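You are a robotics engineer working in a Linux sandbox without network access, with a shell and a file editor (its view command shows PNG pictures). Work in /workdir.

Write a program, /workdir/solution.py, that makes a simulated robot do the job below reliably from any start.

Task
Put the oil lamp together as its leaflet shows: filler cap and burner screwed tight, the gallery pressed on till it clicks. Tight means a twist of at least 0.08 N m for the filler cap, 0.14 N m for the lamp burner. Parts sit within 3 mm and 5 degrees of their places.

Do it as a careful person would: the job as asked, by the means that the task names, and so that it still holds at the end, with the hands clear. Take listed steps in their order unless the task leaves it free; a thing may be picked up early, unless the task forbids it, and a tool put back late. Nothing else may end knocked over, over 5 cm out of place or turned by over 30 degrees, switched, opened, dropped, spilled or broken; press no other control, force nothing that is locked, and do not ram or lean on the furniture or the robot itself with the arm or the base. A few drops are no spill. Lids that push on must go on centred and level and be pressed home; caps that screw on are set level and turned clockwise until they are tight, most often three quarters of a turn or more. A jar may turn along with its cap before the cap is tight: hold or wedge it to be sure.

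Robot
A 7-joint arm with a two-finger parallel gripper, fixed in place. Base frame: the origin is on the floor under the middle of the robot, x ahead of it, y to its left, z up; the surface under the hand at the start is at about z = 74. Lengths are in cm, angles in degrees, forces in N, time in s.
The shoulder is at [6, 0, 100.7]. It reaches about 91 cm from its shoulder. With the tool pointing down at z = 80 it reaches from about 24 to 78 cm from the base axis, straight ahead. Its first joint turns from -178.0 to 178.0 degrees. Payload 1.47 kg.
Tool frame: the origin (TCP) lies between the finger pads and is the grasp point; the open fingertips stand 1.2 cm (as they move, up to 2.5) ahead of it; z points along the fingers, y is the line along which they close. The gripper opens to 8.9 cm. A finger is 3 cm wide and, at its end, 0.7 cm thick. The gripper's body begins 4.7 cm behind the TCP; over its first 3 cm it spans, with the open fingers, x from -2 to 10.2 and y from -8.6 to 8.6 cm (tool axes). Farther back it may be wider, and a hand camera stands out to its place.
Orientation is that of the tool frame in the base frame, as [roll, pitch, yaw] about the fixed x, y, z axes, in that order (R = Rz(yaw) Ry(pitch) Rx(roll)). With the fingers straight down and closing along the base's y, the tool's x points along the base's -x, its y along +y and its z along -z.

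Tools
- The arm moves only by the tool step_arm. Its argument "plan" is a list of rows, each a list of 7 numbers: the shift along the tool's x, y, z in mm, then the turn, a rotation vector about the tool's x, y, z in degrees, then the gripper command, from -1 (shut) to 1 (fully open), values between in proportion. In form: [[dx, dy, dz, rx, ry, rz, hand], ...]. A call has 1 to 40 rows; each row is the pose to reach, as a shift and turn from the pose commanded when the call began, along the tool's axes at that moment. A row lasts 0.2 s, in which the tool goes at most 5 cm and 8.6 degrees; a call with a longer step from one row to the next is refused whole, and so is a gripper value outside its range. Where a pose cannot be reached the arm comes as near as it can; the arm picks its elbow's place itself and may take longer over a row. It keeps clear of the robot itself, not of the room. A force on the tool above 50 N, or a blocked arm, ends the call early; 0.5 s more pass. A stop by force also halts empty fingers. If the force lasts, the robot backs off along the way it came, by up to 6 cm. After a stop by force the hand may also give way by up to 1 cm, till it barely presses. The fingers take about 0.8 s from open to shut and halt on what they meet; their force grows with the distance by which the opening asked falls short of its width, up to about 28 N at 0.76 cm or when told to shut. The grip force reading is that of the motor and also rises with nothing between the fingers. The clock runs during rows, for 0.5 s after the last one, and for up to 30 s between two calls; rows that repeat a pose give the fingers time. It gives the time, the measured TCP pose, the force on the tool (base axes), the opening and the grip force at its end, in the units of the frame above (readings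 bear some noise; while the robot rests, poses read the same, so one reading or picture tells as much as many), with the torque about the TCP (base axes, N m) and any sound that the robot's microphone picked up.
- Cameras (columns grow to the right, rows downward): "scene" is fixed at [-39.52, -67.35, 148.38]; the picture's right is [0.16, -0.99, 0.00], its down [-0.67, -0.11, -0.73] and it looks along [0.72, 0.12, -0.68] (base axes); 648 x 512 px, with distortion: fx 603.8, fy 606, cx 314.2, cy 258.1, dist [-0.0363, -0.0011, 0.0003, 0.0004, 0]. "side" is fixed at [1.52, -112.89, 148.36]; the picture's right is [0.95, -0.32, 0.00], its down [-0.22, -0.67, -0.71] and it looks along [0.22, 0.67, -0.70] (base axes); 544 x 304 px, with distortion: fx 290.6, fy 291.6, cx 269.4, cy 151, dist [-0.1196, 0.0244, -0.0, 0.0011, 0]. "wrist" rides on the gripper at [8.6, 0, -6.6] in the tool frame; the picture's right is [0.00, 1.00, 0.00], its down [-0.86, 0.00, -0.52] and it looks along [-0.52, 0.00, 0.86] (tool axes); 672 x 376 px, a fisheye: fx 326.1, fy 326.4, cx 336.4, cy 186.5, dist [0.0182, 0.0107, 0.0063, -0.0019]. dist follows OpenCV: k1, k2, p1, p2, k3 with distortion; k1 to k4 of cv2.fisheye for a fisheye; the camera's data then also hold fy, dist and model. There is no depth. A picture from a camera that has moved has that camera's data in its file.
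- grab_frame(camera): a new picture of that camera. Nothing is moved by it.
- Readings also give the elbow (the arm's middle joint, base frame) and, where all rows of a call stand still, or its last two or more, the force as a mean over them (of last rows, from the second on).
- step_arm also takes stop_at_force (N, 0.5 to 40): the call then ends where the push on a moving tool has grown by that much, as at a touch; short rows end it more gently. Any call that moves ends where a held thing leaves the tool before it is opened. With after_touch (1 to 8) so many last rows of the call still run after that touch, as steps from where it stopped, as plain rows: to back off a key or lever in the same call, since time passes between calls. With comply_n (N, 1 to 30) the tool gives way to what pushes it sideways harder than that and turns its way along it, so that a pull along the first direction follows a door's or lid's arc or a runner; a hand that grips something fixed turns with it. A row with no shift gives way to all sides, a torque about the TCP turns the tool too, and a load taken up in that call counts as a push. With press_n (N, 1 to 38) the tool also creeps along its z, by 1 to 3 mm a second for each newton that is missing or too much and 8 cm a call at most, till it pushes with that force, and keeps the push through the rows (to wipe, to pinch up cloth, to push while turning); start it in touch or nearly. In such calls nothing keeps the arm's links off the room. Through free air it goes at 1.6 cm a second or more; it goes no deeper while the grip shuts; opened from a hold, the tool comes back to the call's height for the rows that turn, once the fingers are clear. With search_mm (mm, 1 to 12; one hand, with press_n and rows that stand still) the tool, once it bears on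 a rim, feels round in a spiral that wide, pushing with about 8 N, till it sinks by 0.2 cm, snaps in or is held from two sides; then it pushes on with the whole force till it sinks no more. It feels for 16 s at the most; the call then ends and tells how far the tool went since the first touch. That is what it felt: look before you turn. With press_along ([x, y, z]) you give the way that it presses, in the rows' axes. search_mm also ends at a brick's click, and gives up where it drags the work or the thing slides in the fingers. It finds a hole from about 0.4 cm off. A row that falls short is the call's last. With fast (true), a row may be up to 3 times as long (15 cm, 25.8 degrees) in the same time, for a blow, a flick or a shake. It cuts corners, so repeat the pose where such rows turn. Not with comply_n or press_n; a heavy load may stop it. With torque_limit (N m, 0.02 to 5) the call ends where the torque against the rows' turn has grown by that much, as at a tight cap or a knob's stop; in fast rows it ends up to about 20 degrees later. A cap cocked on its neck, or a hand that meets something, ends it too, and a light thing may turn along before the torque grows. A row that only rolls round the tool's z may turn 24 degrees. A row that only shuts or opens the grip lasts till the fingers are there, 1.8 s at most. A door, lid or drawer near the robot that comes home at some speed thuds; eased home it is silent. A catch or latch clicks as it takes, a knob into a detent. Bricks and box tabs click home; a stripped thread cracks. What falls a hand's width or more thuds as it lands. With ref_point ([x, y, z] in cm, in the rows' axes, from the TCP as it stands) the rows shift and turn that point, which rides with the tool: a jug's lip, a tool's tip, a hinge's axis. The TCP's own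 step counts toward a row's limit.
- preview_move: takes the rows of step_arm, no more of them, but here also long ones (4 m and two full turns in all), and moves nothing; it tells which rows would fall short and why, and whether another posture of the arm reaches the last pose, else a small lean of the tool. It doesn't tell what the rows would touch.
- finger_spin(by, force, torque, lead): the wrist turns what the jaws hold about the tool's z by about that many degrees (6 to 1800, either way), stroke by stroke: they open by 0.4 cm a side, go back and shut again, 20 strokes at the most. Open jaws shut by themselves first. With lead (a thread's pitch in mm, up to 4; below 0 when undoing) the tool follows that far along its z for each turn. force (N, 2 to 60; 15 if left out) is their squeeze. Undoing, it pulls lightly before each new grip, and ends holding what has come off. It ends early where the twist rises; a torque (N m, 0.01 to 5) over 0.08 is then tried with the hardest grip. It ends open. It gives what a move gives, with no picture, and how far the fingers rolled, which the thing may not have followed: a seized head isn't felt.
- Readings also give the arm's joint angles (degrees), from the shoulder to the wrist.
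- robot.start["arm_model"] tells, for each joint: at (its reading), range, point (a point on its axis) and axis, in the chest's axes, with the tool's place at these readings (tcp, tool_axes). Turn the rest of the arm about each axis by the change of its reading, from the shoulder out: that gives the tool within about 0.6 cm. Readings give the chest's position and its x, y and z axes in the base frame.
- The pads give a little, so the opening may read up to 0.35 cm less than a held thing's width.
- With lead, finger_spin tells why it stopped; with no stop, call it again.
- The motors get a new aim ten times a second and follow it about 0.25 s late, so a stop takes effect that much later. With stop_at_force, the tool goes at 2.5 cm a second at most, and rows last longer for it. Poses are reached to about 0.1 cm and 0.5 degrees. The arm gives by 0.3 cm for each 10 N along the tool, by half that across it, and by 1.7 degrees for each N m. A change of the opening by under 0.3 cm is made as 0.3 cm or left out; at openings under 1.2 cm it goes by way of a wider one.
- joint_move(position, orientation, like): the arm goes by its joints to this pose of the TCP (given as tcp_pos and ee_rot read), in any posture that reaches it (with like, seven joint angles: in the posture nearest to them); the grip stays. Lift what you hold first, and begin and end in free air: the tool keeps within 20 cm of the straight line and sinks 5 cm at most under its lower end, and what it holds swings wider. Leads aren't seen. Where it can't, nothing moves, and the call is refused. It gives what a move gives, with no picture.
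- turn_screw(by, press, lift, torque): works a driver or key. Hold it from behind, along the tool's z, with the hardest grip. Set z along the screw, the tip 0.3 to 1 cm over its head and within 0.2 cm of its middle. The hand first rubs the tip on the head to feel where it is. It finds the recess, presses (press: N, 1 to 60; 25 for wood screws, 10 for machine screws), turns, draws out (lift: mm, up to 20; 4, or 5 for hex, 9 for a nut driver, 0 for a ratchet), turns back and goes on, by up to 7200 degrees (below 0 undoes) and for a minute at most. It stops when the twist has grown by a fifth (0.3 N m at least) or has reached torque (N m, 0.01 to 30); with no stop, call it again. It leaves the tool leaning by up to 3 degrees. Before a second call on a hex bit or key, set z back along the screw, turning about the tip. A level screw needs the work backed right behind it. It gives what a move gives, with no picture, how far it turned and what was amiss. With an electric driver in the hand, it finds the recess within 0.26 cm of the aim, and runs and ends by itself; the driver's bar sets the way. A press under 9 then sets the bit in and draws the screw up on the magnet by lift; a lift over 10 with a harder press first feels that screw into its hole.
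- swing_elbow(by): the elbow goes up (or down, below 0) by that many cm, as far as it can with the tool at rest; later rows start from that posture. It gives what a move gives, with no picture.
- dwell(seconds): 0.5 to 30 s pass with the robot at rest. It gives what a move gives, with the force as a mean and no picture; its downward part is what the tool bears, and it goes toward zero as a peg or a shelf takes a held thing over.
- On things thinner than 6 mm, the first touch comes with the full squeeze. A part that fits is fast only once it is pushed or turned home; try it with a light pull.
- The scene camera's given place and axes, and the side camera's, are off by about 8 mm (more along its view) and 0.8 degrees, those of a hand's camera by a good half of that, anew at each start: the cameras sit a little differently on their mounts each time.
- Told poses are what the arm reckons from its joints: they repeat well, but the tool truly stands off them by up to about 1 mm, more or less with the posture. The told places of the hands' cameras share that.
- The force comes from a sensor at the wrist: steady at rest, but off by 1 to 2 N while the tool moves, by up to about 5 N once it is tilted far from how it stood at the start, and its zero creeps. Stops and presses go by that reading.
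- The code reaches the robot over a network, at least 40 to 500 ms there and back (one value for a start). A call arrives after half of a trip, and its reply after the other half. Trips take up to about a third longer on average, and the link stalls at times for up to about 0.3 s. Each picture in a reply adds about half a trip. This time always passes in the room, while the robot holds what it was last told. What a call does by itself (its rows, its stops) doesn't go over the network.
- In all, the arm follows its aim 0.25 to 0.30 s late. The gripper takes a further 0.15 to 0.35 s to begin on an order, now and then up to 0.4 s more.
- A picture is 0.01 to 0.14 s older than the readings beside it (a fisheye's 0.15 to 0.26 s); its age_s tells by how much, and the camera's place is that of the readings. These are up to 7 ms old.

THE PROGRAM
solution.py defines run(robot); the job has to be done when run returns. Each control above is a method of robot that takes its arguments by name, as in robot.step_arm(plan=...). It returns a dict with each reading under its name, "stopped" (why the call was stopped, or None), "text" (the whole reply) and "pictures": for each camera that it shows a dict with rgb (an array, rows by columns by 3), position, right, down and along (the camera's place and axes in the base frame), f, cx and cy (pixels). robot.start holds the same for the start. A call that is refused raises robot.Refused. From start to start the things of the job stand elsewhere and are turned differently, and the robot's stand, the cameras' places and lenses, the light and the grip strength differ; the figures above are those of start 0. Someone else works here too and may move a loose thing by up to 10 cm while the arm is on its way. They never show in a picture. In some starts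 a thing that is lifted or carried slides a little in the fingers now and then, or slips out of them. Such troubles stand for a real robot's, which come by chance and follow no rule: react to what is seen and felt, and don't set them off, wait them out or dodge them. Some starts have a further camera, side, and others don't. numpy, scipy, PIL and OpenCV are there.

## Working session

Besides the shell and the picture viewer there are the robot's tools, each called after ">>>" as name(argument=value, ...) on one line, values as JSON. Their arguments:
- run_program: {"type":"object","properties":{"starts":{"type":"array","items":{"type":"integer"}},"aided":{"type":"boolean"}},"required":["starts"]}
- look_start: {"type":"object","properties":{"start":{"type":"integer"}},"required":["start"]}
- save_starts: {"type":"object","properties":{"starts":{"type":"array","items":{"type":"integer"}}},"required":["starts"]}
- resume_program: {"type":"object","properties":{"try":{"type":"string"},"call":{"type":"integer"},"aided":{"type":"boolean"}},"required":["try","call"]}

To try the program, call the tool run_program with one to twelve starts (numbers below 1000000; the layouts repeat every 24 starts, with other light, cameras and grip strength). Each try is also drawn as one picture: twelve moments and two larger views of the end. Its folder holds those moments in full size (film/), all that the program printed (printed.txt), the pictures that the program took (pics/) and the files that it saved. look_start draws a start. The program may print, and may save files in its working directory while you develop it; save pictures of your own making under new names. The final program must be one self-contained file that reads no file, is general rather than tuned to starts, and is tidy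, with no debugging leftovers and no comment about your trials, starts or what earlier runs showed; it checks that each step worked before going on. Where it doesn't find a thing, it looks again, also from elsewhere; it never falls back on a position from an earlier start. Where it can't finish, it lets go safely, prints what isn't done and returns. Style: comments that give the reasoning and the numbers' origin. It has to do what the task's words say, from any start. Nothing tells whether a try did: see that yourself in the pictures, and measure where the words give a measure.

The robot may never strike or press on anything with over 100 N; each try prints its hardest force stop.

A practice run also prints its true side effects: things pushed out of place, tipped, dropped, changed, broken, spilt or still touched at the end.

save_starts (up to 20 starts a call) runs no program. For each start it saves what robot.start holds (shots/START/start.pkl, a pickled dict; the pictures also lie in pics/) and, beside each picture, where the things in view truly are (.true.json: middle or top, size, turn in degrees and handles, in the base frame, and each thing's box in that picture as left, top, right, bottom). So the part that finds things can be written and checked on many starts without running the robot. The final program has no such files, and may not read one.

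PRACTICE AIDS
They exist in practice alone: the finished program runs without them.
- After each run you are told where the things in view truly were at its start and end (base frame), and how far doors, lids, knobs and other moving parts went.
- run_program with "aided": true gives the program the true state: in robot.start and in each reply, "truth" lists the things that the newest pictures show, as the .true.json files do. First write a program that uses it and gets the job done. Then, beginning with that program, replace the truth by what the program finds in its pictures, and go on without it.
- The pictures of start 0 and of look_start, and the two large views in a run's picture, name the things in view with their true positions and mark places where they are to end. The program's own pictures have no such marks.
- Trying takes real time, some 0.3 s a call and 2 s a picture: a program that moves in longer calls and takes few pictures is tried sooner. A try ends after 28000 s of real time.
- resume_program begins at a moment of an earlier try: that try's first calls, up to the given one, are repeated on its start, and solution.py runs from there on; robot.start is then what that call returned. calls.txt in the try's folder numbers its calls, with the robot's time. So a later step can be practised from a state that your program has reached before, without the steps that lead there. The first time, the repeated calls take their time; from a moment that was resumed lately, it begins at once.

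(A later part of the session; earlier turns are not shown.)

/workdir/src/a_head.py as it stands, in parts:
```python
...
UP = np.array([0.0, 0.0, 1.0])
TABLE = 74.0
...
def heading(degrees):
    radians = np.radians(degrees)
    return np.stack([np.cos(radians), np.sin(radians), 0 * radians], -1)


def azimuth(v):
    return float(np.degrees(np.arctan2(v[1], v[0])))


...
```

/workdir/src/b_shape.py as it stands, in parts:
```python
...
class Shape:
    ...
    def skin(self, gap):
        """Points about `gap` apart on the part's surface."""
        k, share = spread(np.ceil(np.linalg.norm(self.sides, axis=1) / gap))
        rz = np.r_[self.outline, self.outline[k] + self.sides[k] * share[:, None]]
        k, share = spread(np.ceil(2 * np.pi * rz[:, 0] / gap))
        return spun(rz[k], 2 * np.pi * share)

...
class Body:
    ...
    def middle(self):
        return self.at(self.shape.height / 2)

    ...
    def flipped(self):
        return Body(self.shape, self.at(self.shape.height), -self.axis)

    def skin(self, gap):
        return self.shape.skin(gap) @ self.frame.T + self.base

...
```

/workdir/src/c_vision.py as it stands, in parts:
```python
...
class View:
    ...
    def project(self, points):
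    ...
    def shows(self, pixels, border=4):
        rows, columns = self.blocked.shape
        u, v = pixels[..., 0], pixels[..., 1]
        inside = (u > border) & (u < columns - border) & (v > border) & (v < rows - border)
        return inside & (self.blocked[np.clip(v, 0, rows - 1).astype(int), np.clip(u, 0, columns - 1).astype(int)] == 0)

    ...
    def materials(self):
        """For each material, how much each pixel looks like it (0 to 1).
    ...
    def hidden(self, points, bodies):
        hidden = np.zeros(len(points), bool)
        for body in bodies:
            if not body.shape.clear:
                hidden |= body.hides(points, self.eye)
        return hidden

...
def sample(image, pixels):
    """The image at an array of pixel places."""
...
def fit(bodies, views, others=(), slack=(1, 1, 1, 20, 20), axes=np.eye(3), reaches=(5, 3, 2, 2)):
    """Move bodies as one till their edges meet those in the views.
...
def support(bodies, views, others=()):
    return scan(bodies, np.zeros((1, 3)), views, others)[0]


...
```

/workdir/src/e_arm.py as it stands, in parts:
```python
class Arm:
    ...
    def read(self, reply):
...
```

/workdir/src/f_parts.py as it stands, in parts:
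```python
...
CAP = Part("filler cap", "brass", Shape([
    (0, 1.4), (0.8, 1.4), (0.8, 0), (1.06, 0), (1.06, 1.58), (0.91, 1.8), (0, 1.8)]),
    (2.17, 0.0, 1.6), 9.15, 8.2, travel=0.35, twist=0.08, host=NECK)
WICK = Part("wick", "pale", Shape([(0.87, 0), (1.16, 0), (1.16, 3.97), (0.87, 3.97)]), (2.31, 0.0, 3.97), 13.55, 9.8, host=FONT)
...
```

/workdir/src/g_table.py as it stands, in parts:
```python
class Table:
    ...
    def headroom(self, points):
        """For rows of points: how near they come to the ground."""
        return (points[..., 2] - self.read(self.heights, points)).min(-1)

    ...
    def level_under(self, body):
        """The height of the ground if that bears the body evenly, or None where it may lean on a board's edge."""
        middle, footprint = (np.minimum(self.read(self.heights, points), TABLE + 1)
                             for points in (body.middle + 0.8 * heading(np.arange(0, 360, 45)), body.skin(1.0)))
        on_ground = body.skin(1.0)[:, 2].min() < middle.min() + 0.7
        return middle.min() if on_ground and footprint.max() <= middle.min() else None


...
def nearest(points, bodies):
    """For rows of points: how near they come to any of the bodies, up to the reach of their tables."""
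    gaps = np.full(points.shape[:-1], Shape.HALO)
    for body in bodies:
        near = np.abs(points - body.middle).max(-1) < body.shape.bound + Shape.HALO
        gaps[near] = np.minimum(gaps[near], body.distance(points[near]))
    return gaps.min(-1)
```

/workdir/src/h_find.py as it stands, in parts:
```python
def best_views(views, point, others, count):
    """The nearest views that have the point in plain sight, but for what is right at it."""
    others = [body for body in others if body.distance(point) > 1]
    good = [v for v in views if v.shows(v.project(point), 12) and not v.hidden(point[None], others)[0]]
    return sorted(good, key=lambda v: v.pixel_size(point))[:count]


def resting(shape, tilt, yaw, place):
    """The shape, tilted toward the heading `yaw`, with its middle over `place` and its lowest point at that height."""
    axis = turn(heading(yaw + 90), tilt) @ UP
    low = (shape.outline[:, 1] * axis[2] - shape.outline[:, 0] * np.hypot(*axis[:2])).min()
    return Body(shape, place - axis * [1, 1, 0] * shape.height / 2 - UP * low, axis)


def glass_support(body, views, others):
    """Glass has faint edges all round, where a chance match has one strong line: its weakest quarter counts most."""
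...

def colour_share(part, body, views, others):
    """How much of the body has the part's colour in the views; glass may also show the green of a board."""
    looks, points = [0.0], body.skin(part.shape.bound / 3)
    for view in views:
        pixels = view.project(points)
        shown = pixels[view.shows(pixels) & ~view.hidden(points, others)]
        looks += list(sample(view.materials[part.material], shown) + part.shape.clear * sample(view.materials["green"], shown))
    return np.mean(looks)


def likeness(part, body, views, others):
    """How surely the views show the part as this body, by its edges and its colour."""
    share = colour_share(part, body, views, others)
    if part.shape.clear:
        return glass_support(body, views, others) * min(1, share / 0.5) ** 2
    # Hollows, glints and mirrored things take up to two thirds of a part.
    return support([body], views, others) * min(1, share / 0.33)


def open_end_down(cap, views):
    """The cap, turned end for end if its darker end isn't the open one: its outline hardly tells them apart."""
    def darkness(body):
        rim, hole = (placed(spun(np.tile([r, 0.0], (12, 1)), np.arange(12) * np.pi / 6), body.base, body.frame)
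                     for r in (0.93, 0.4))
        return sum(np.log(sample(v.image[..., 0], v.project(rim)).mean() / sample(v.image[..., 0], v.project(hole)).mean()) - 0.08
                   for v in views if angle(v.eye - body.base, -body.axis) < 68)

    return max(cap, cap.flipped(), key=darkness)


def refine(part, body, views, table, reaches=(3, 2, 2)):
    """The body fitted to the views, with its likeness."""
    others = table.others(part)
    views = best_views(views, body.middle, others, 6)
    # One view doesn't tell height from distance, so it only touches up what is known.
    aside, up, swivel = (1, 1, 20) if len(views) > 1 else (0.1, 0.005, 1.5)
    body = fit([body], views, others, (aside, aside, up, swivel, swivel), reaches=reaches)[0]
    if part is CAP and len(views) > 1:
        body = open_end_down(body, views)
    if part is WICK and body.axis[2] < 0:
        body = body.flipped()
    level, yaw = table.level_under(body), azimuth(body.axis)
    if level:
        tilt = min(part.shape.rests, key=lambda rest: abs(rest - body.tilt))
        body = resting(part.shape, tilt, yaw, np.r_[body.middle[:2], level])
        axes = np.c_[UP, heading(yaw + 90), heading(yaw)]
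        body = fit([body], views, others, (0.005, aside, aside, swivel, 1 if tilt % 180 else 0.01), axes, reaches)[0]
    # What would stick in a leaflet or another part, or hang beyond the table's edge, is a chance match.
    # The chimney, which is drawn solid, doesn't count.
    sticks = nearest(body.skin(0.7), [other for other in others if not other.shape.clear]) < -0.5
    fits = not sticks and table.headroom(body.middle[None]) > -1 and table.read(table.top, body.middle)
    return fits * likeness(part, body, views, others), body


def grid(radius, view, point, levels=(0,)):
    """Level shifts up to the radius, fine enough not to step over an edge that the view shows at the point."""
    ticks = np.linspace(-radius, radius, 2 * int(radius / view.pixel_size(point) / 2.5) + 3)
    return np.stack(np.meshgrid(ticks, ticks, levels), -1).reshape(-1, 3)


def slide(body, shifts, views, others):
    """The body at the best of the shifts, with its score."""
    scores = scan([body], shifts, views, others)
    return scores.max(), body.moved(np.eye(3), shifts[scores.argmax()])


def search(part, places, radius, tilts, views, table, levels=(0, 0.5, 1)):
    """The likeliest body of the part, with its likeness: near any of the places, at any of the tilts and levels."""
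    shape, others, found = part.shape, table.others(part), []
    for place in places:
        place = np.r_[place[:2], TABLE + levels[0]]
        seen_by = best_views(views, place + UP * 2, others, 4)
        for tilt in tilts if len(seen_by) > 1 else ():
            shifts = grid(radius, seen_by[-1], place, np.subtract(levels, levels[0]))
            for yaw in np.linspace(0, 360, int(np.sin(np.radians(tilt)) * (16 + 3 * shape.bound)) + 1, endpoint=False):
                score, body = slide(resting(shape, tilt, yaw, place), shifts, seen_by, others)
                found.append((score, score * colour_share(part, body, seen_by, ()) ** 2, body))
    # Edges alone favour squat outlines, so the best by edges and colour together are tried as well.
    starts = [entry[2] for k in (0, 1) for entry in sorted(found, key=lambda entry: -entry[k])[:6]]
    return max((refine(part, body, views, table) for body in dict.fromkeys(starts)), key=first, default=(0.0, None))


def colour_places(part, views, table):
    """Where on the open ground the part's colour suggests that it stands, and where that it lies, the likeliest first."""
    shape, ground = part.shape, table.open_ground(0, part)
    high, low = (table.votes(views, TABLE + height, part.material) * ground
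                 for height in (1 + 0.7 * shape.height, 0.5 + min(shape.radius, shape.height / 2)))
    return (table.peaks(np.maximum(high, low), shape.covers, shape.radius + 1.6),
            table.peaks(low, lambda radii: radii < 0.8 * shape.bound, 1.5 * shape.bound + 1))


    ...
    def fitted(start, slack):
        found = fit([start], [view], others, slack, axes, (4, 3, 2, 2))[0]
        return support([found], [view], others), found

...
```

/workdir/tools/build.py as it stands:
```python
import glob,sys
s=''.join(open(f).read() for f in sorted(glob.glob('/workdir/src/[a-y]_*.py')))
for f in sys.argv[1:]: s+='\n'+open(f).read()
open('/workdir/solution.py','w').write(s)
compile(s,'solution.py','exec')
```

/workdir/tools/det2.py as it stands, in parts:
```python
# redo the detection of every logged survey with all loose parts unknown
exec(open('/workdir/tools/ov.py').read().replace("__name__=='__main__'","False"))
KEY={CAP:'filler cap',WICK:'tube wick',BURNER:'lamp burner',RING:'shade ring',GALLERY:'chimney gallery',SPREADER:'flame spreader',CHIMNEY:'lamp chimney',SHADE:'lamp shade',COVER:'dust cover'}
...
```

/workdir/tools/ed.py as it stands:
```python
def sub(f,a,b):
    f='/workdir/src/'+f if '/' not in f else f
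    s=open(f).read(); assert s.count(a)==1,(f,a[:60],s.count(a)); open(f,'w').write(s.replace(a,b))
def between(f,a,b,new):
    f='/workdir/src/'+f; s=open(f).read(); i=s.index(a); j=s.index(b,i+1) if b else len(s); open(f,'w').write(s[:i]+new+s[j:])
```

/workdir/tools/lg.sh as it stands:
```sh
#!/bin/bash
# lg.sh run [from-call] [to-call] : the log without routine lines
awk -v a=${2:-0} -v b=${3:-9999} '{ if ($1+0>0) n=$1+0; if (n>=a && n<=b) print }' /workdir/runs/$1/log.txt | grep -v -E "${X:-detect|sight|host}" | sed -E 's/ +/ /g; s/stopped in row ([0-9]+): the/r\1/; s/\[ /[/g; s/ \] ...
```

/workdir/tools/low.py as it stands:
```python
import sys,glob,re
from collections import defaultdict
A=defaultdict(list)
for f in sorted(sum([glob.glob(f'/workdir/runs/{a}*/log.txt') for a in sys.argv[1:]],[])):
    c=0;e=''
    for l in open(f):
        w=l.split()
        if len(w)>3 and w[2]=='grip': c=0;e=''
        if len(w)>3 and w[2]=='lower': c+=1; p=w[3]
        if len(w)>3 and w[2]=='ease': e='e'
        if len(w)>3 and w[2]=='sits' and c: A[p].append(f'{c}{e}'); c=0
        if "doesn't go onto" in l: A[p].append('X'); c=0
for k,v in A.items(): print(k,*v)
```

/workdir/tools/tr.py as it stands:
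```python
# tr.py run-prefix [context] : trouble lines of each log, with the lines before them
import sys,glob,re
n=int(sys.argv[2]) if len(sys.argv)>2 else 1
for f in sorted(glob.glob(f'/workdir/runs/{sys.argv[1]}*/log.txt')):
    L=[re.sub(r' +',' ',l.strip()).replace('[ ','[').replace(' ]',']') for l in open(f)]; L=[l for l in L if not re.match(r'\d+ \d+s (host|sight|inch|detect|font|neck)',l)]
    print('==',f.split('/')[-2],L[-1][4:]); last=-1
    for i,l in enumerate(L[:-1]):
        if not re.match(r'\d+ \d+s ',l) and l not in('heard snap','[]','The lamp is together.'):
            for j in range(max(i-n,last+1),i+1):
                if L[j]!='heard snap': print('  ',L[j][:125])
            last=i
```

View /workdir/v/a.png

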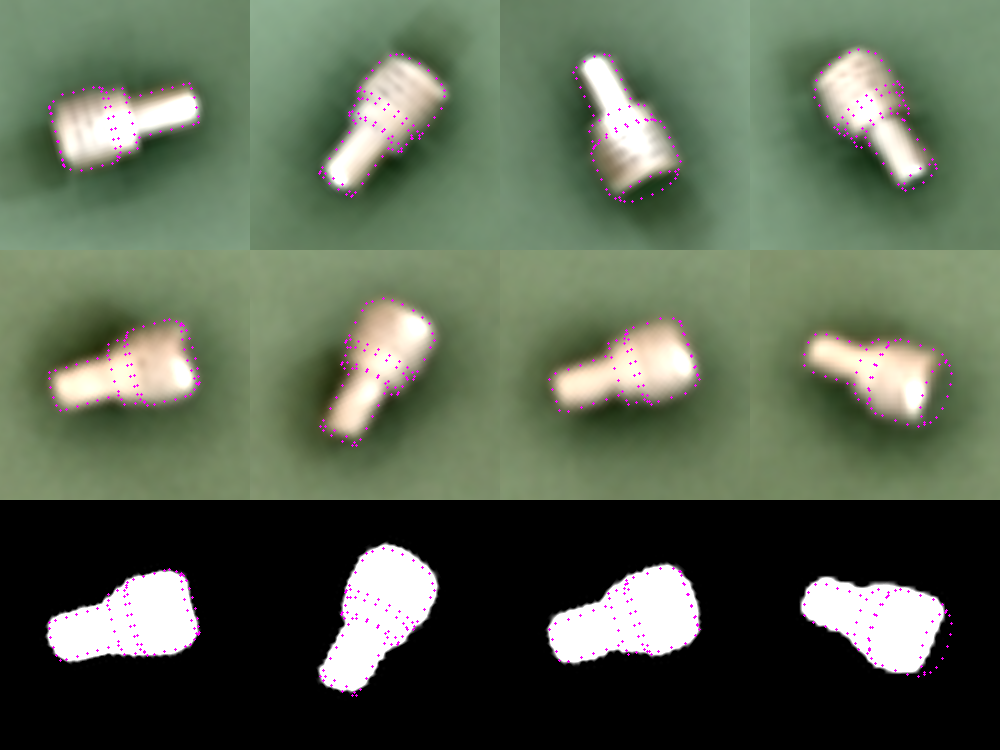

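```bash
cd /workdir; cat > /tmp/e6.py <<'E'
import sys; sys.path.insert(0,'/workdir/tools')
from ed import *
between('h_find.py','def colour_share','def open_end_down','''def likeness(part, body, views, others):
    """How surely the views show the part as this body, by its edges and its colour."""
    looks, points = [0.0], body.skin(part.shape.bound / 3)
    for view in views:
        pixels = view.project(points)
        material = view.materials[part.material] + part.shape.clear * view.materials["green"]
        looks += list(sample(material, pixels[view.shows(pixels) & ~view.hidden(points, others)]))
    if part.shape.clear:
        return glass_support(body, views, others) * min(1, np.mean(looks) / 0.5) ** 2
    # Hollows, glints and mirrored things take up to two thirds of a part.
    return support([body], views, others) * min(1, np.mean(looks) / 0.33)


''')
between('h_find.py','def refine','def grid','''def possible(body, others, table):
    """What would stick in a leaflet or another part, or hang beyond the table's edge, is a chance match."""
    # The chimney is drawn solid, and only on the lamp does one part stand inside another.
    sticks = nearest(body.skin(0.7), [other for other in others if not other.shape.clear]) < -0.5
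    nested = body.middle[2] < TABLE + 8 and any(np.linalg.norm(body.middle - other.middle) < 1.2 for other in others)
    return not sticks and not nested and table.headroom(body.middle[None]) > -1 and table.read(table.top, body.middle)


def refine(part, body, views, table, reaches=(3, 2, 2)):
    """The body fitted to the views, with its likeness."""
    others = table.others(part)
    views = best_views(views, body.middle, others, 6)
    # One view doesn't tell height from distance, so it only touches up what is known.
    aside, up, swivel = (1, 1, 20) if len(views) > 1 else (0.1, 0.005, 1.5)
    body = fit([body], views, others, (aside, aside, up, swivel, swivel), reaches=reaches)[0]
    if part is CAP and len(views) > 1:
        body = open_end_down(body, views)
    if part is WICK and body.axis[2] < 0:
        body = body.flipped()
    level, yaw, low = table.level_under(body), azimuth(body.axis), body.skin(1.0)[:, 2].min()
    # Near a board's edge it may lean or rest; as a free fit can also follow chance edges, it has to match clearly better.
    found = [] if level else [(0.85 if low < TABLE + 1.7 else 1, body)]
    if low < TABLE + 1.7:
        tilt = min(part.shape.rests, key=lambda rest: abs(rest - body.tilt))
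        body = resting(part.shape, tilt, yaw, np.r_[body.middle[:2], level or TABLE + (low > TABLE + 0.5)])
        axes, slack = np.c_[UP, heading(yaw + 90), heading(yaw)], (0.005, aside, aside, swivel, 1 if tilt % 180 else 0.01)
        found.append((1, fit([body], views, others, slack, axes, reaches)[0]))
    return max(((weight * possible(body, others, table) * likeness(part, body, views, others), body) for weight, body in found), key=first)


''')
between('h_find.py','def search','def colour_places','''def search(part, places, radius, tilts, views, table, levels=(0, 0.5, 1)):
    """The likeliest body of the part, with its likeness: near any of the places, at any of the tilts and levels."""
    shape, others, found = part.shape, table.others(part), {tilt: [] for tilt in tilts}
    for x, y in {tuple(place[:2]) for place in places}:
        place = np.array([x, y, TABLE + levels[0]])
        seen_by = best_views(views, place + UP * 2, others, 4)
        for tilt in tilts if len(seen_by) > 1 else ():
            shifts = grid(radius, seen_by[-1], place, np.subtract(levels, levels[0]))
            for yaw in np.linspace(0, 360, int(np.sin(np.radians(tilt)) * (16 + 3 * shape.bound)) + 1, endpoint=False):
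                found[tilt].append(slide(resting(shape, tilt, yaw, place), shifts, seen_by, others))
    # Squat outlines match more easily by chance, so each tilt has its own best ones fitted.
    starts = [body for entries in found.values() for _, body in sorted(entries, key=first)[-max(3, 8 // len(tilts)):]]
    return max((refine(part, body, views, table) for body in starts), key=first, default=(0.0, None))


''')
E
python3 /tmp/e6.py; python3 tools/build.py tools/dbg.py; export OMP_NUM_THREADS=1 OPENBLAS_NUM_THREADS=1; (python3 tools/det2.py 032 027_start1 027_start2 > /tmp/d1.txt 2>&1 &  python3 tools/det2.py 031 027_start0 > /tmp/d2.txt 2>&1; wait); cat /tmp/d1.txt /tmp/d2.txt
```

```text
032_start56 | 46 | 31
032_start60 | 46 | 31
032_start60 | 161 | 27
032_start61 | 47 | 36 | chimney 0.20 e1.0 0/0
032_start62 | 46 | 28
032_start62 | 331 | 15 | spreader 0.19 e1.0 180/90
032_start63 | 46 | 27
032_start66 | 46 | 41
032_start66 | 436 | 15
027_start17 | 44 | 31
027_start18 | 46 | 42
027_start18 | 157 | 36
027_start22 | 47 | 43
031_start50 | 46 | 42
031_start50 | 316 | 23 | gallery 0.20 e0.2 31/39
031_start53 | 47 | 49
031_start53 | 270 | 30
031_start54 | 47 | 56 | ring 0.30 e0.5 10/11
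031_start54 | 188 | 55 | ring 0.30 e0.4 10/11
031_start57 | 46 | 38 | ring 0.31 e0.7 11/13 | spreader 0.33 e0.6 34/74
031_start59 | 46 | 41
031_start66 | 45 | 33
031_start66 | 263 | 28 | spreader 0.32 e0.6 26/0
027_start0 | 44 | 41
027_start0 | 677 | 7
```

```bash
cd /workdir; cat > /tmp/e7.py <<'E'
import sys; sys.path.insert(0,'/workdir/tools')
from ed import *
between('h_find.py','    # Near a board','    return max(((weight','''    levels = [level] if level else [height for height in (TABLE, TABLE + 1) if abs(height - low) < 0.7]
    # Near a board's edge it may lean or rest. The free fit of a small part easily follows chance edges, so that counts less.
    found = [] if level else [(0.85 if levels and part.shape.bound < 3 else 1, body)]
    tilt = min(part.shape.rests, key=lambda rest: abs(rest - body.tilt))
    axes, slack = np.c_[UP, heading(yaw + 90), heading(yaw)], (0.005, aside, aside, swivel, 1 if tilt % 180 else 0.01)
    for level in levels:
        found.append((1, fit([resting(part.shape, tilt, yaw, np.r_[body.middle[:2], level])], views, others, slack, axes, reaches)[0]))
''')
E
python3 /tmp/e7.py; python3 tools/build.py tools/dbg.py; export OMP_NUM_THREADS=1 OPENBLAS_NUM_THREADS=1; (python3 tools/det2.py 032_start61 031_start57 > /tmp/d1.txt 2>&1 &  python3 tools/det2.py 031_start54  > /tmp/d2.txt 2>&1; wait); cat /tmp/d1.txt /tmp/d2.txt
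```

```text
032_start61 | 47 | 37 | chimney 0.23 e0.5 0/0
031_start57 | 46 | 39
031_start54 | 47 | 59
031_start54 | 188 | 54
```

>>> run_program(starts=[56,62,64,66,67,68,69,71], aided=true)

```text
start 56: the program ran to its end; ended at 780 s after 488 calls; force stops 0; side effects: none; picture: runs/033_start56/film.png
truly, at the start (base frame, cm): lamp font middle [56.2, 43.0, 80.8], turned 33.0 degrees; tube wick middle [19.4, 60.8, 77.0], turned -71.0 degrees; shade ring middle [35.4, 64.9, 75.9], turned -52.0 degrees; flame spreader middle [44.9, 58.5, 76.7], turned 90.0 degrees; lamp chimney middle [73.1, 8.1, 82.2], turned -79.0 degrees; lamp shade middle [75.5, 31.8, 79.5], turned -69.0 degrees; dust cover middle [62.3, 17.5, 76.4], turned 63.0 degrees; filler cap middle [25.1, 61.6, 75.9], turned 175.0 degrees; lamp burner middle [29.5, 49.9, 77.3], turned 51.0 degrees; chimney gallery middle [40.5, 53.6, 76.5], turned 152.0 degrees
truly, at the end (base frame, cm): lamp font middle [53.6, 40.8, 80.8], turned 34.0 degrees; tube wick middle [53.6, 40.8, 85.8], turned -116.0 degrees; shade ring middle [53.6, 40.9, 85.1], turned -86.0 degrees; flame spreader middle [53.6, 40.9, 87.7], turned 81.0 degrees; lamp chimney middle [53.6, 40.8, 93.3], turned -86.0 degrees; lamp shade middle [53.5, 40.9, 89.6], turned -52.0 degrees; dust cover middle [53.6, 40.8, 101.2], turned 90.0 degrees; filler cap middle [57.5, 43.4, 83.1], turned 166.0 degrees; lamp burner middle [53.6, 40.8, 85.0], turned 27.0 degrees; chimney gallery middle [53.6, 40.8, 86.1], turned 142.0 degrees

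start 62: the program ran to its end; ended at 736 s after 400 calls; force stops 0; side effects: none; picture: runs/033_start62/film.png
truly, at the start (base frame, cm): lamp font middle [67.9, -15.2, 80.8], turned 115.0 degrees; tube wick middle [56.2, 9.5, 77.0], turned 121.0 degrees; shade ring middle [71.3, 17.5, 75.9], turned -106.0 degrees; flame spreader middle [55.8, 23.4, 75.9], turned -177.0 degrees; lamp chimney middle [56.5, -40.3, 82.2], turned -103.0 degrees; lamp shade middle [70.7, -42.8, 79.5], turned 143.0 degrees; dust cover middle [50.7, -50.0, 75.9], turned -91.0 degrees; filler cap middle [53.8, 17.2, 75.9], turned 132.0 degrees; lamp burner middle [55.1, 0.8, 77.3], turned -123.0 degrees; chimney gallery middle [65.0, 1.5, 76.5], turned -90.0 degrees; shade board middle [64.3, -39.9, 74.5], turned -87.0 degrees
truly, at the end (base frame, cm): lamp font middle [67.8, -15.2, 80.8], turned 115.0 degrees; tube wick middle [67.9, -15.2, 85.8], turned 89.0 degrees; shade ring middle [67.9, -15.2, 85.1], turned -154.0 degrees; flame spreader middle [67.9, -15.2, 87.7], turned -152.0 degrees; lamp chimney middle [67.9, -15.1, 93.3], turned -73.0 degrees; lamp shade middle [67.9, -15.1, 89.6], turned 165.0 degrees; dust cover middle [67.9, -15.2, 101.2], turned 24.0 degrees; filler cap middle [65.9, -10.9, 83.1], turned 38.0 degrees; lamp burner middle [67.8, -15.2, 85.0], turned -134.0 degrees; chimney gallery middle [67.8, -15.2, 86.1], turned -109.0 degrees; burner board middle [64.5, 10.0, 75.3], turned -90.0 degrees

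start 64: the program ran to its end; ended at 664 s after 381 calls; force stops 0; side effects: none; picture: runs/033_start64/film.png
truly, at the start (base frame, cm): lamp font middle [45.3, -49.3, 80.8], turned -48.0 degrees; tube wick middle [62.9, -21.3, 77.0], turned 172.0 degrees; shade ring middle [73.3, -28.8, 75.9], turned 39.0 degrees; flame spreader middle [45.3, -30.6, 76.7], turned 79.0 degrees; lamp chimney middle [13.1, -69.4, 82.2], turned 131.0 degrees; lamp shade middle [27.5, -62.1, 79.5], turned -58.0 degrees; dust cover middle [10.1, -62.8, 76.4], turned -78.0 degrees; filler cap middle [55.1, -34.5, 75.9], turned -44.0 degrees; lamp burner middle [54.0, -24.0, 77.3], turned 32.0 degrees; chimney gallery middle [63.4, -37.4, 76.5], turned -20.0 degrees; shade board middle [17.8, -61.5, 74.5], turned -138.0 degrees
truly, at the end (base frame, cm): lamp font middle [45.3, -49.3, 80.8], turned -48.0 degrees; tube wick middle [45.4, -49.3, 85.8], turned 138.0 degrees; shade ring middle [45.4, -49.3, 85.1], turned 61.0 degrees; flame spreader middle [45.4, -49.3, 87.7], turned 70.0 degrees; lamp chimney middle [45.3, -49.3, 93.3], turned 171.0 degrees; lamp shade middle [45.4, -49.4, 89.6], turned -39.0 degrees; dust cover middle [45.3, -49.4, 101.2], turned -34.0 degrees; filler cap middle [48.5, -52.8, 83.1], turned -50.0 degrees; lamp burner middle [45.3, -49.3, 85.0], turned 23.0 degrees; chimney gallery middle [45.3, -49.3, 86.1], turned -32.0 degrees; burner board middle [59.1, -31.6, 75.3], turned -134.0 degrees

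start 66: the program ran to its end; ended at 765 s after 470 calls; force stops 0; side effects: none; picture: runs/033_start66/film.png
truly, at the start (base frame, cm): lamp font middle [43.9, -59.5, 80.8], turned 136.0 degrees; tube wick middle [58.0, -22.6, 77.0], turned 114.0 degrees; shade ring middle [68.5, -32.7, 75.9], turned 110.0 degrees; flame spreader middle [60.1, -48.1, 76.7], turned -6.0 degrees; lamp chimney middle [5.9, -67.3, 82.2], turned -159.0 degrees; lamp shade middle [18.1, -79.0, 79.5], turned -26.0 degrees; dust cover middle [11.7, -61.6, 76.4], turned 40.0 degrees; filler cap middle [52.4, -15.7, 74.9], turned -120.0 degrees; lamp burner middle [40.7, -30.4, 77.1], turned 79.0 degrees; chimney gallery middle [50.6, -41.3, 76.5], turned -135.0 degrees; burner board middle [56.2, -35.0, 75.3], turned -135.0 degrees
truly, at the end (base frame, cm): lamp font middle [42.0, -56.4, 80.8], turned 135.0 degrees; tube wick middle [42.1, -56.5, 85.8], turned 72.0 degrees; shade ring middle [42.0, -56.4, 85.1], turned 79.0 degrees; flame spreader middle [42.1, -56.4, 87.7], turned -19.0 degrees; lamp chimney middle [42.0, -56.5, 93.3], turned -128.0 degrees; lamp shade middle [42.0, -56.4, 89.6], turned 0.0 degrees; dust cover middle [42.1, -56.4, 101.2], turned 62.0 degrees; filler cap middle [38.7, -53.1, 83.1], turned -39.0 degrees; lamp burner middle [42.0, -56.4, 85.0], turned 159.0 degrees; chimney gallery middle [42.0, -56.4, 86.1], turned -149.0 degrees; burner board middle [56.2, -35.0, 75.3], turned -135.0 degrees

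start 67: the program ran to its end; ended at 671 s after 368 calls; force stops 0; side effects: none; picture: runs/033_start67/film.png
truly, at the start (base frame, cm): lamp font middle [64.4, -15.0, 80.8], turned 120.0 degrees; tube wick middle [57.2, 13.2, 77.0], turned 21.0 degrees; shade ring middle [69.4, 22.7, 75.9], turned -67.0 degrees; flame spreader middle [75.5, 8.6, 76.7], turned 149.0 degrees; lamp chimney middle [65.7, -35.0, 82.2], turned -96.0 degrees; lamp shade middle [68.4, -49.7, 79.5], turned 135.0 degrees; dust cover middle [51.5, -42.4, 76.4], turned -152.0 degrees; filler cap middle [53.1, 17.5, 75.9], turned -171.0 degrees; lamp burner middle [52.2, 3.2, 77.3], turned -88.0 degrees; chimney gallery middle [63.9, 1.3, 76.5], turned -90.0 degrees; burner board middle [63.4, 9.8, 75.3], turned -90.0 degrees
truly, at the end (base frame, cm): lamp font middle [64.4, -14.9, 80.8], turned 121.0 degrees; tube wick middle [64.4, -14.9, 85.8], turned -4.0 degrees; shade ring middle [64.4, -14.9, 85.1], turned -106.0 degrees; flame spreader middle [64.4, -14.9, 87.7], turned 101.0 degrees; lamp chimney middle [64.5, -14.9, 93.3], turned -82.0 degrees; lamp shade middle [64.5, -14.9, 89.6], turned 163.0 degrees; dust cover middle [64.5, -15.0, 101.2], turned -120.0 degrees; lamp burner middle [64.4, -14.9, 85.0], turned -92.0 degrees; chimney gallery middle [64.4, -14.9, 86.1], turned -90.0 degrees; burner board middle [63.4, 9.8, 75.3], turned -90.0 degrees

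start 68: the program ran to its end; ended at 671 s after 392 calls; force stops 0; side effects: none; picture: runs/033_start68/film.png
truly, at the start (base frame, cm): lamp font middle [71.1, -4.8, 80.8], turned 96.0 degrees; tube wick middle [58.8, 20.4, 77.0], turned -10.0 degrees; shade ring middle [71.6, 26.9, 75.9], turned -107.0 degrees; flame spreader middle [71.7, 13.0, 76.7], turned 113.0 degrees; lamp chimney middle [53.1, -29.1, 82.2], turned 172.0 degrees; lamp shade middle [69.4, -27.8, 79.5], turned -35.0 degrees; dust cover middle [65.9, -41.2, 76.4], turned -137.0 degrees; filler cap middle [57.7, 25.8, 75.9], turned 155.0 degrees; lamp burner middle [51.9, 11.6, 77.1], turned 98.0 degrees; chimney gallery middle [66.5, 11.4, 76.5], turned -89.0 degrees; burner board middle [65.8, 19.9, 75.3], turned -89.0 degrees
truly, at the end (base frame, cm): lamp font middle [71.0, -4.8, 80.8], turned 96.0 degrees; tube wick middle [71.0, -4.8, 85.8], turned -34.0 degrees; shade ring middle [71.0, -4.8, 85.1], turned -128.0 degrees; flame spreader middle [71.0, -4.8, 87.7], turned 91.0 degrees; lamp chimney middle [71.0, -4.8, 93.3], turned -156.0 degrees; lamp shade middle [71.0, -4.7, 89.5], turned -10.0 degrees; dust cover middle [71.1, -4.8, 101.2], turned -101.0 degrees; lamp burner middle [71.0, -4.8, 85.0], turned 8.0 degrees; chimney gallery middle [71.0, -4.8, 86.1], turned -102.0 degrees; burner board middle [65.8, 19.9, 75.3], turned -89.0 degrees

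start 69: the program ran to its end; ended at 500 s after 312 calls; force stops 0; side effects: none; picture: runs/033_start69/film.png
truly, at the start (base frame, cm): lamp font middle [35.3, -53.9, 80.8], turned -139.0 degrees; tube wick middle [60.4, -44.5, 77.0], turned 24.0 degrees; shade ring middle [67.5, -32.3, 75.9], turned 3.0 degrees; flame spreader middle [56.9, -40.3, 76.7], turned 102.0 degrees; lamp chimney middle [6.2, -71.2, 82.2], turned -128.0 degrees; lamp shade middle [26.1, -71.4, 79.5], turned -107.0 degrees; dust cover middle [11.0, -64.0, 76.4], turned -26.0 degrees; filler cap middle [42.5, -28.1, 74.9], turned 113.0 degrees; lamp burner middle [47.9, -35.3, 77.3], turned 128.0 degrees; chimney gallery middle [50.6, -45.4, 76.5], turned -147.0 degrees; shade board middle [18.1, -73.3, 74.5], turned -137.0 degrees
truly, at the end (base frame, cm): lamp font middle [35.3, -53.9, 80.8], turned -139.0 degrees; tube wick middle [60.4, -44.5, 77.0], turned 24.0 degrees; shade ring middle [67.5, -32.3, 75.9], turned 3.0 degrees; flame spreader middle [56.9, -40.3, 76.7], turned 102.0 degrees; lamp chimney middle [6.2, -71.2, 82.2], turned -128.0 degrees; lamp shade middle [26.1, -71.4, 79.5], turned -107.0 degrees; dust cover middle [11.0, -64.0, 76.4], turned -26.0 degrees; filler cap middle [55.2, -9.8, 75.1], turned 169.0 degrees; lamp burner middle [47.9, -35.3, 77.3], turned 128.0 degrees; chimney gallery middle [50.6, -45.4, 76.5], turned -147.0 degrees; burner board middle [55.9, -38.0, 75.3], turned -139.0 degrees

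start 71: the program ran to its end; ended at 256 s after 144 calls; force stops 0; side effects: none; picture: runs/033_start71/film.png
truly, at the start (base frame, cm): lamp font middle [68.9, -16.2, 80.8], turned -119.0 degrees; tube wick middle [49.8, 3.1, 75.2], turned -84.0 degrees; shade ring middle [64.3, 24.2, 75.9], turned 106.0 degrees; flame spreader middle [56.3, 8.1, 76.7], turned -153.0 degrees; lamp chimney middle [54.9, -52.8, 82.2], turned -141.0 degrees; lamp shade middle [72.0, -48.2, 79.5], turned -154.0 degrees; dust cover middle [56.9, -35.3, 76.4], turned -170.0 degrees; filler cap middle [63.5, 11.0, 75.9], turned 25.0 degrees; lamp burner middle [73.3, 11.9, 77.3], turned 161.0 degrees; chimney gallery middle [66.0, 3.9, 76.5], turned -84.0 degrees
truly, at the end (base frame, cm): lamp font middle [68.8, -16.3, 80.8], turned -120.0 degrees; tube wick middle [50.1, 1.9, 75.1], turned -87.0 degrees; shade ring middle [64.3, 24.2, 75.9], turned 106.0 degrees; flame spreader middle [56.3, 8.1, 76.7], turned -153.0 degrees; lamp chimney middle [54.9, -52.8, 82.2], turned -141.0 degrees; lamp shade middle [72.0, -48.2, 79.5], turned -154.0 degrees; dust cover middle [56.9, -35.3, 76.4], turned -170.0 degrees; filler cap middle [66.5, -20.4, 83.1], turned 64.0 degrees; lamp burner middle [73.3, 11.9, 77.3], turned 161.0 degrees; chimney gallery middle [66.0, 3.9, 76.5], turned -84.0 degrees; burner board middle [64.6, 12.3, 75.3], turned -84.0 degrees
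```

```bash
cd /workdir; python3 tools/tr.py 033 2 | cut -c1-140; python3 tools/low.py 033
```

```text
== 033_start56 488 calls 95 pics 1065 s real 150 cpu
   98 149s plan cap True 0.00 [-0.4 0. 2.7] 0.00
   103 162s hover cap e[0.97 6.08 -0.] tilt 0/0 0.00
   filler cap: it is no longer where it was seen
== 033_start62 399 calls 69 pics 1035 s real 142 cpu
== 033_start64 381 calls 68 pics 959 s real 135 cpu
   254 427s press gallery 27 [-0.01 -0.11 -0.16] 3.74 [-1. 0. 26.] snap
   stopped 255 stopped in row 4: the held thing left the tool; the commanded pose is now the measured one
== 033_start66 470 calls 89 pics 1099 s real 178 cpu
== 033_start67 368 calls 67 pics 991 s real 143 cpu
   258 460s press gallery 22 [0.09 0.04 -0.47] 5.12 [0.5 -0.5 17.3] snap
   stopped 259 stopped in row 4: the held thing left the tool; the commanded pose is now the measured one
== 033_start68 392 calls 70 pics 1037 s real 135 cpu
== 033_start69 312 calls 77 pics 657 s real 138 cpu
   124 231s inspect cap e[0.08 0.07 -0.04] tilt 90/90 0.31
   124 231s plan cap False 90.00 [-0.8 0. 1.9] 0.13
   filler cap: no free way for the hand
   187 327s grip cap 2.15
   189 329s held cap e[0.05 0.16 -0.08] tilt 91/90 T[0.16 0.02 0.08] 0.35 [0.02 0.05 0.] 0.78
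   filler cap: no free way for the hand
   253 408s inspect cap e[0.03 0.06 -0.04] tilt 90/90 0.40
   253 408s plan cap False 90.00 [-0.4 0. 1.9] 0.24
   filler cap: no free way for the hand
   309 486s inspect cap e[0.04 0.04 -0.04] tilt 89/90 0.35
   309 486s plan cap False 90.00 [-0.4 0. 1.9] 0.50
   filler cap: no free way for the hand
   Not done: filler cap, wick, burner, shade ring, gallery, flame spreader, chimney, shade, dust cover
== 033_start71 144 calls 23 pics 400 s real 64 cpu
   125 213s plan wick True 70.00 [-2.39 0. 2.91] 19.84
   129 221s hover wick e[-0.14 0. -0.04] tilt 90/90 0.37
   stopped 130 stopped in row 16: the arm was blocked (forearm on something outside); the commanded pose is now the measured one
   131 227s blocked wick [0.27 2.61 4.67] [0.8 0.1 0.2] stopped in row 2: the arm was blocked (forearm on something outside); th
   stopped 132 stopped in row 2: the arm was blocked (forearm on something outside); the commanded pose is now the measured one
   wick: the fingers met something on their way to it
   wick: the lamp isn't to be seen
   wick: the lamp isn't to be seen
   wick: the lamp isn't to be seen
   Not done: wick, burner, shade ring, gallery, flame spreader, chimney, shade, dust cover
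cap 1 1 1e 2 1e 1 1
wick 1 1 1 1 1e 1
burner 1e 1 1 1 1e 2
ring 1 1e 1e 1 1e 1
gallery 1 1 1 1 1 1
spreader 1e 1e 1e 1e 1e 1
chimney 1 1 1 1 1 1
shade 4 1 3e 1 1 1
cover 1 1 1 1 2 1
```

```bash
cd /workdir; X="zzz" W=220 tools/lg.sh 033_start71 112 144 | grep -vE "sight|host|inch"; X="zzz" tools/lg.sh 033_start69 40 190 | grep -vE "sight|host|inch|detect|font|neck" | cut -c1-120; ls runs/033_start71/film runs/033_start71; tail -22 runs/033_start71/calls.txt
```

```text
125 213s inspect wick e[-0.12 -0.06 -0.04] tilt 90/90 0.48
125 213s plan wick True 70.00 [-2.39 0. 2.91] 19.84
129 221s hover wick e[-0.14 0. -0.04] tilt 90/90 0.37
 stopped 130 r16 arm was blocked (forearm on something outside); the commanded pose is now the measured one
131 227s blocked wick [0.27 2.61 4.67] [0.8 0.1 0.2] r2 arm was blocked (forearm on something outside); the comman [-28.6 55.7 14.7 152.9 -28.9 -88.8 -40.4]
 stopped 132 r2 arm was blocked (forearm on something outside); the commanded pose is now the measured one
wick: the fingers met something on their way to it
wick: the lamp isn't to be seen
wick: the lamp isn't to be seen
wick: the lamp isn't to be seen
Not done: wick, burner, shade ring, gallery, flame spreader, chimney, shade, dust cover
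END 144 calls 23 pics 400 s real 64 cpu
 61 108s inspect cap e[0.03 0.1 -0.] tilt 180/180 0.35
 61 108s plan cap False 150.00 [-0.4 0. 1.8] 30.00
 65 135s hover cap e[0.18 0.19 -0.] tilt 180/180 0.39
 68 140s grip cap 2.20
 70 142s held cap e[0.3 0.18 0.01] tilt 177/180 T[0.3 -0.03 -0.19] 0.28 [0.03 -0.02 -0.01] 3.32
 75 148s held cap e[0.09 0.26 -0.83] tilt 96/108 T[-0.35 0.03 0.8] 0.37 [-0.58 0.04 0.95] 9.06
 92 170s inspect cap e[0.03 0.07 -0.] tilt 180/180 0.28
 92 170s plan cap False 150.00 [-0.4 0. 1.8] 30.00
 98 198s hover cap e[0.16 -0.01 -0.] tilt 180/180 0.36
101 203s grip cap 2.20
103 204s held cap e[0.03 -0.12 0.01] tilt 179/180 T[0.08 0.08 -0.05] 0.35 [-0.07 0.01 0.04] 1.11
107 210s held cap e[-0.01 0.07 0.11] tilt 103/104 T[0.11 -0.06 -0.02] 0.29 [0.06 -0.01 0.06] 2.49
124 231s inspect cap e[0.08 0.07 -0.04] tilt 90/90 0.31
124 231s plan cap False 90.00 [-0.8 0. 1.9] 0.13
filler cap: no free way for the hand
180 309s inspect cap e[0.1 0.08 -0.04] tilt 89/90 0.35
180 309s plan cap False 90.00 [-0.4 0. 1.9] 0.59
184 322s hover cap e[0.08 0.14 -0.04] tilt 90/90 0.34
187 327s grip cap 2.15
189 329s held cap e[0.05 0.16 -0.08] tilt 91/90 T[0.16 0.02 0.08] 0.35 [0.02 0.05 0.] 0.78
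filler cap: no free way for the hand
runs/033_start71:
calls.txt
film
film.png
log.pkl
log.txt
pics
printed.txt
solution.py

runs/033_start71/film:
00_0s.png
01_16s.png
02_28s.png
03_46s.png
04_89s.png
05_106s.png
06_120s.png
07_142s.png
08_168s.png
09_198s.png
10_221s.png
11_256s.png
123 212.1 s joint_move
124 213.3 s dwell
125 213.5 s grab_frame
126 218.5 s step_arm
127 219.9 s joint_move
128 221.1 s dwell
129 221.3 s grab_frame
130 226.0 s step_arm
131 227.0 s step_arm
132 228.0 s step_arm
133 229.5 s step_arm
134 231.6 s step_arm
135 234.1 s step_arm
136 235.6 s step_arm
137 240.9 s step_arm
138 242.1 s step_arm
139 243.0 s step_arm
140 248.1 s step_arm
141 249.1 s step_arm
142 250.0 s step_arm
143 255.0 s step_arm
144 255.9 s step_arm
```

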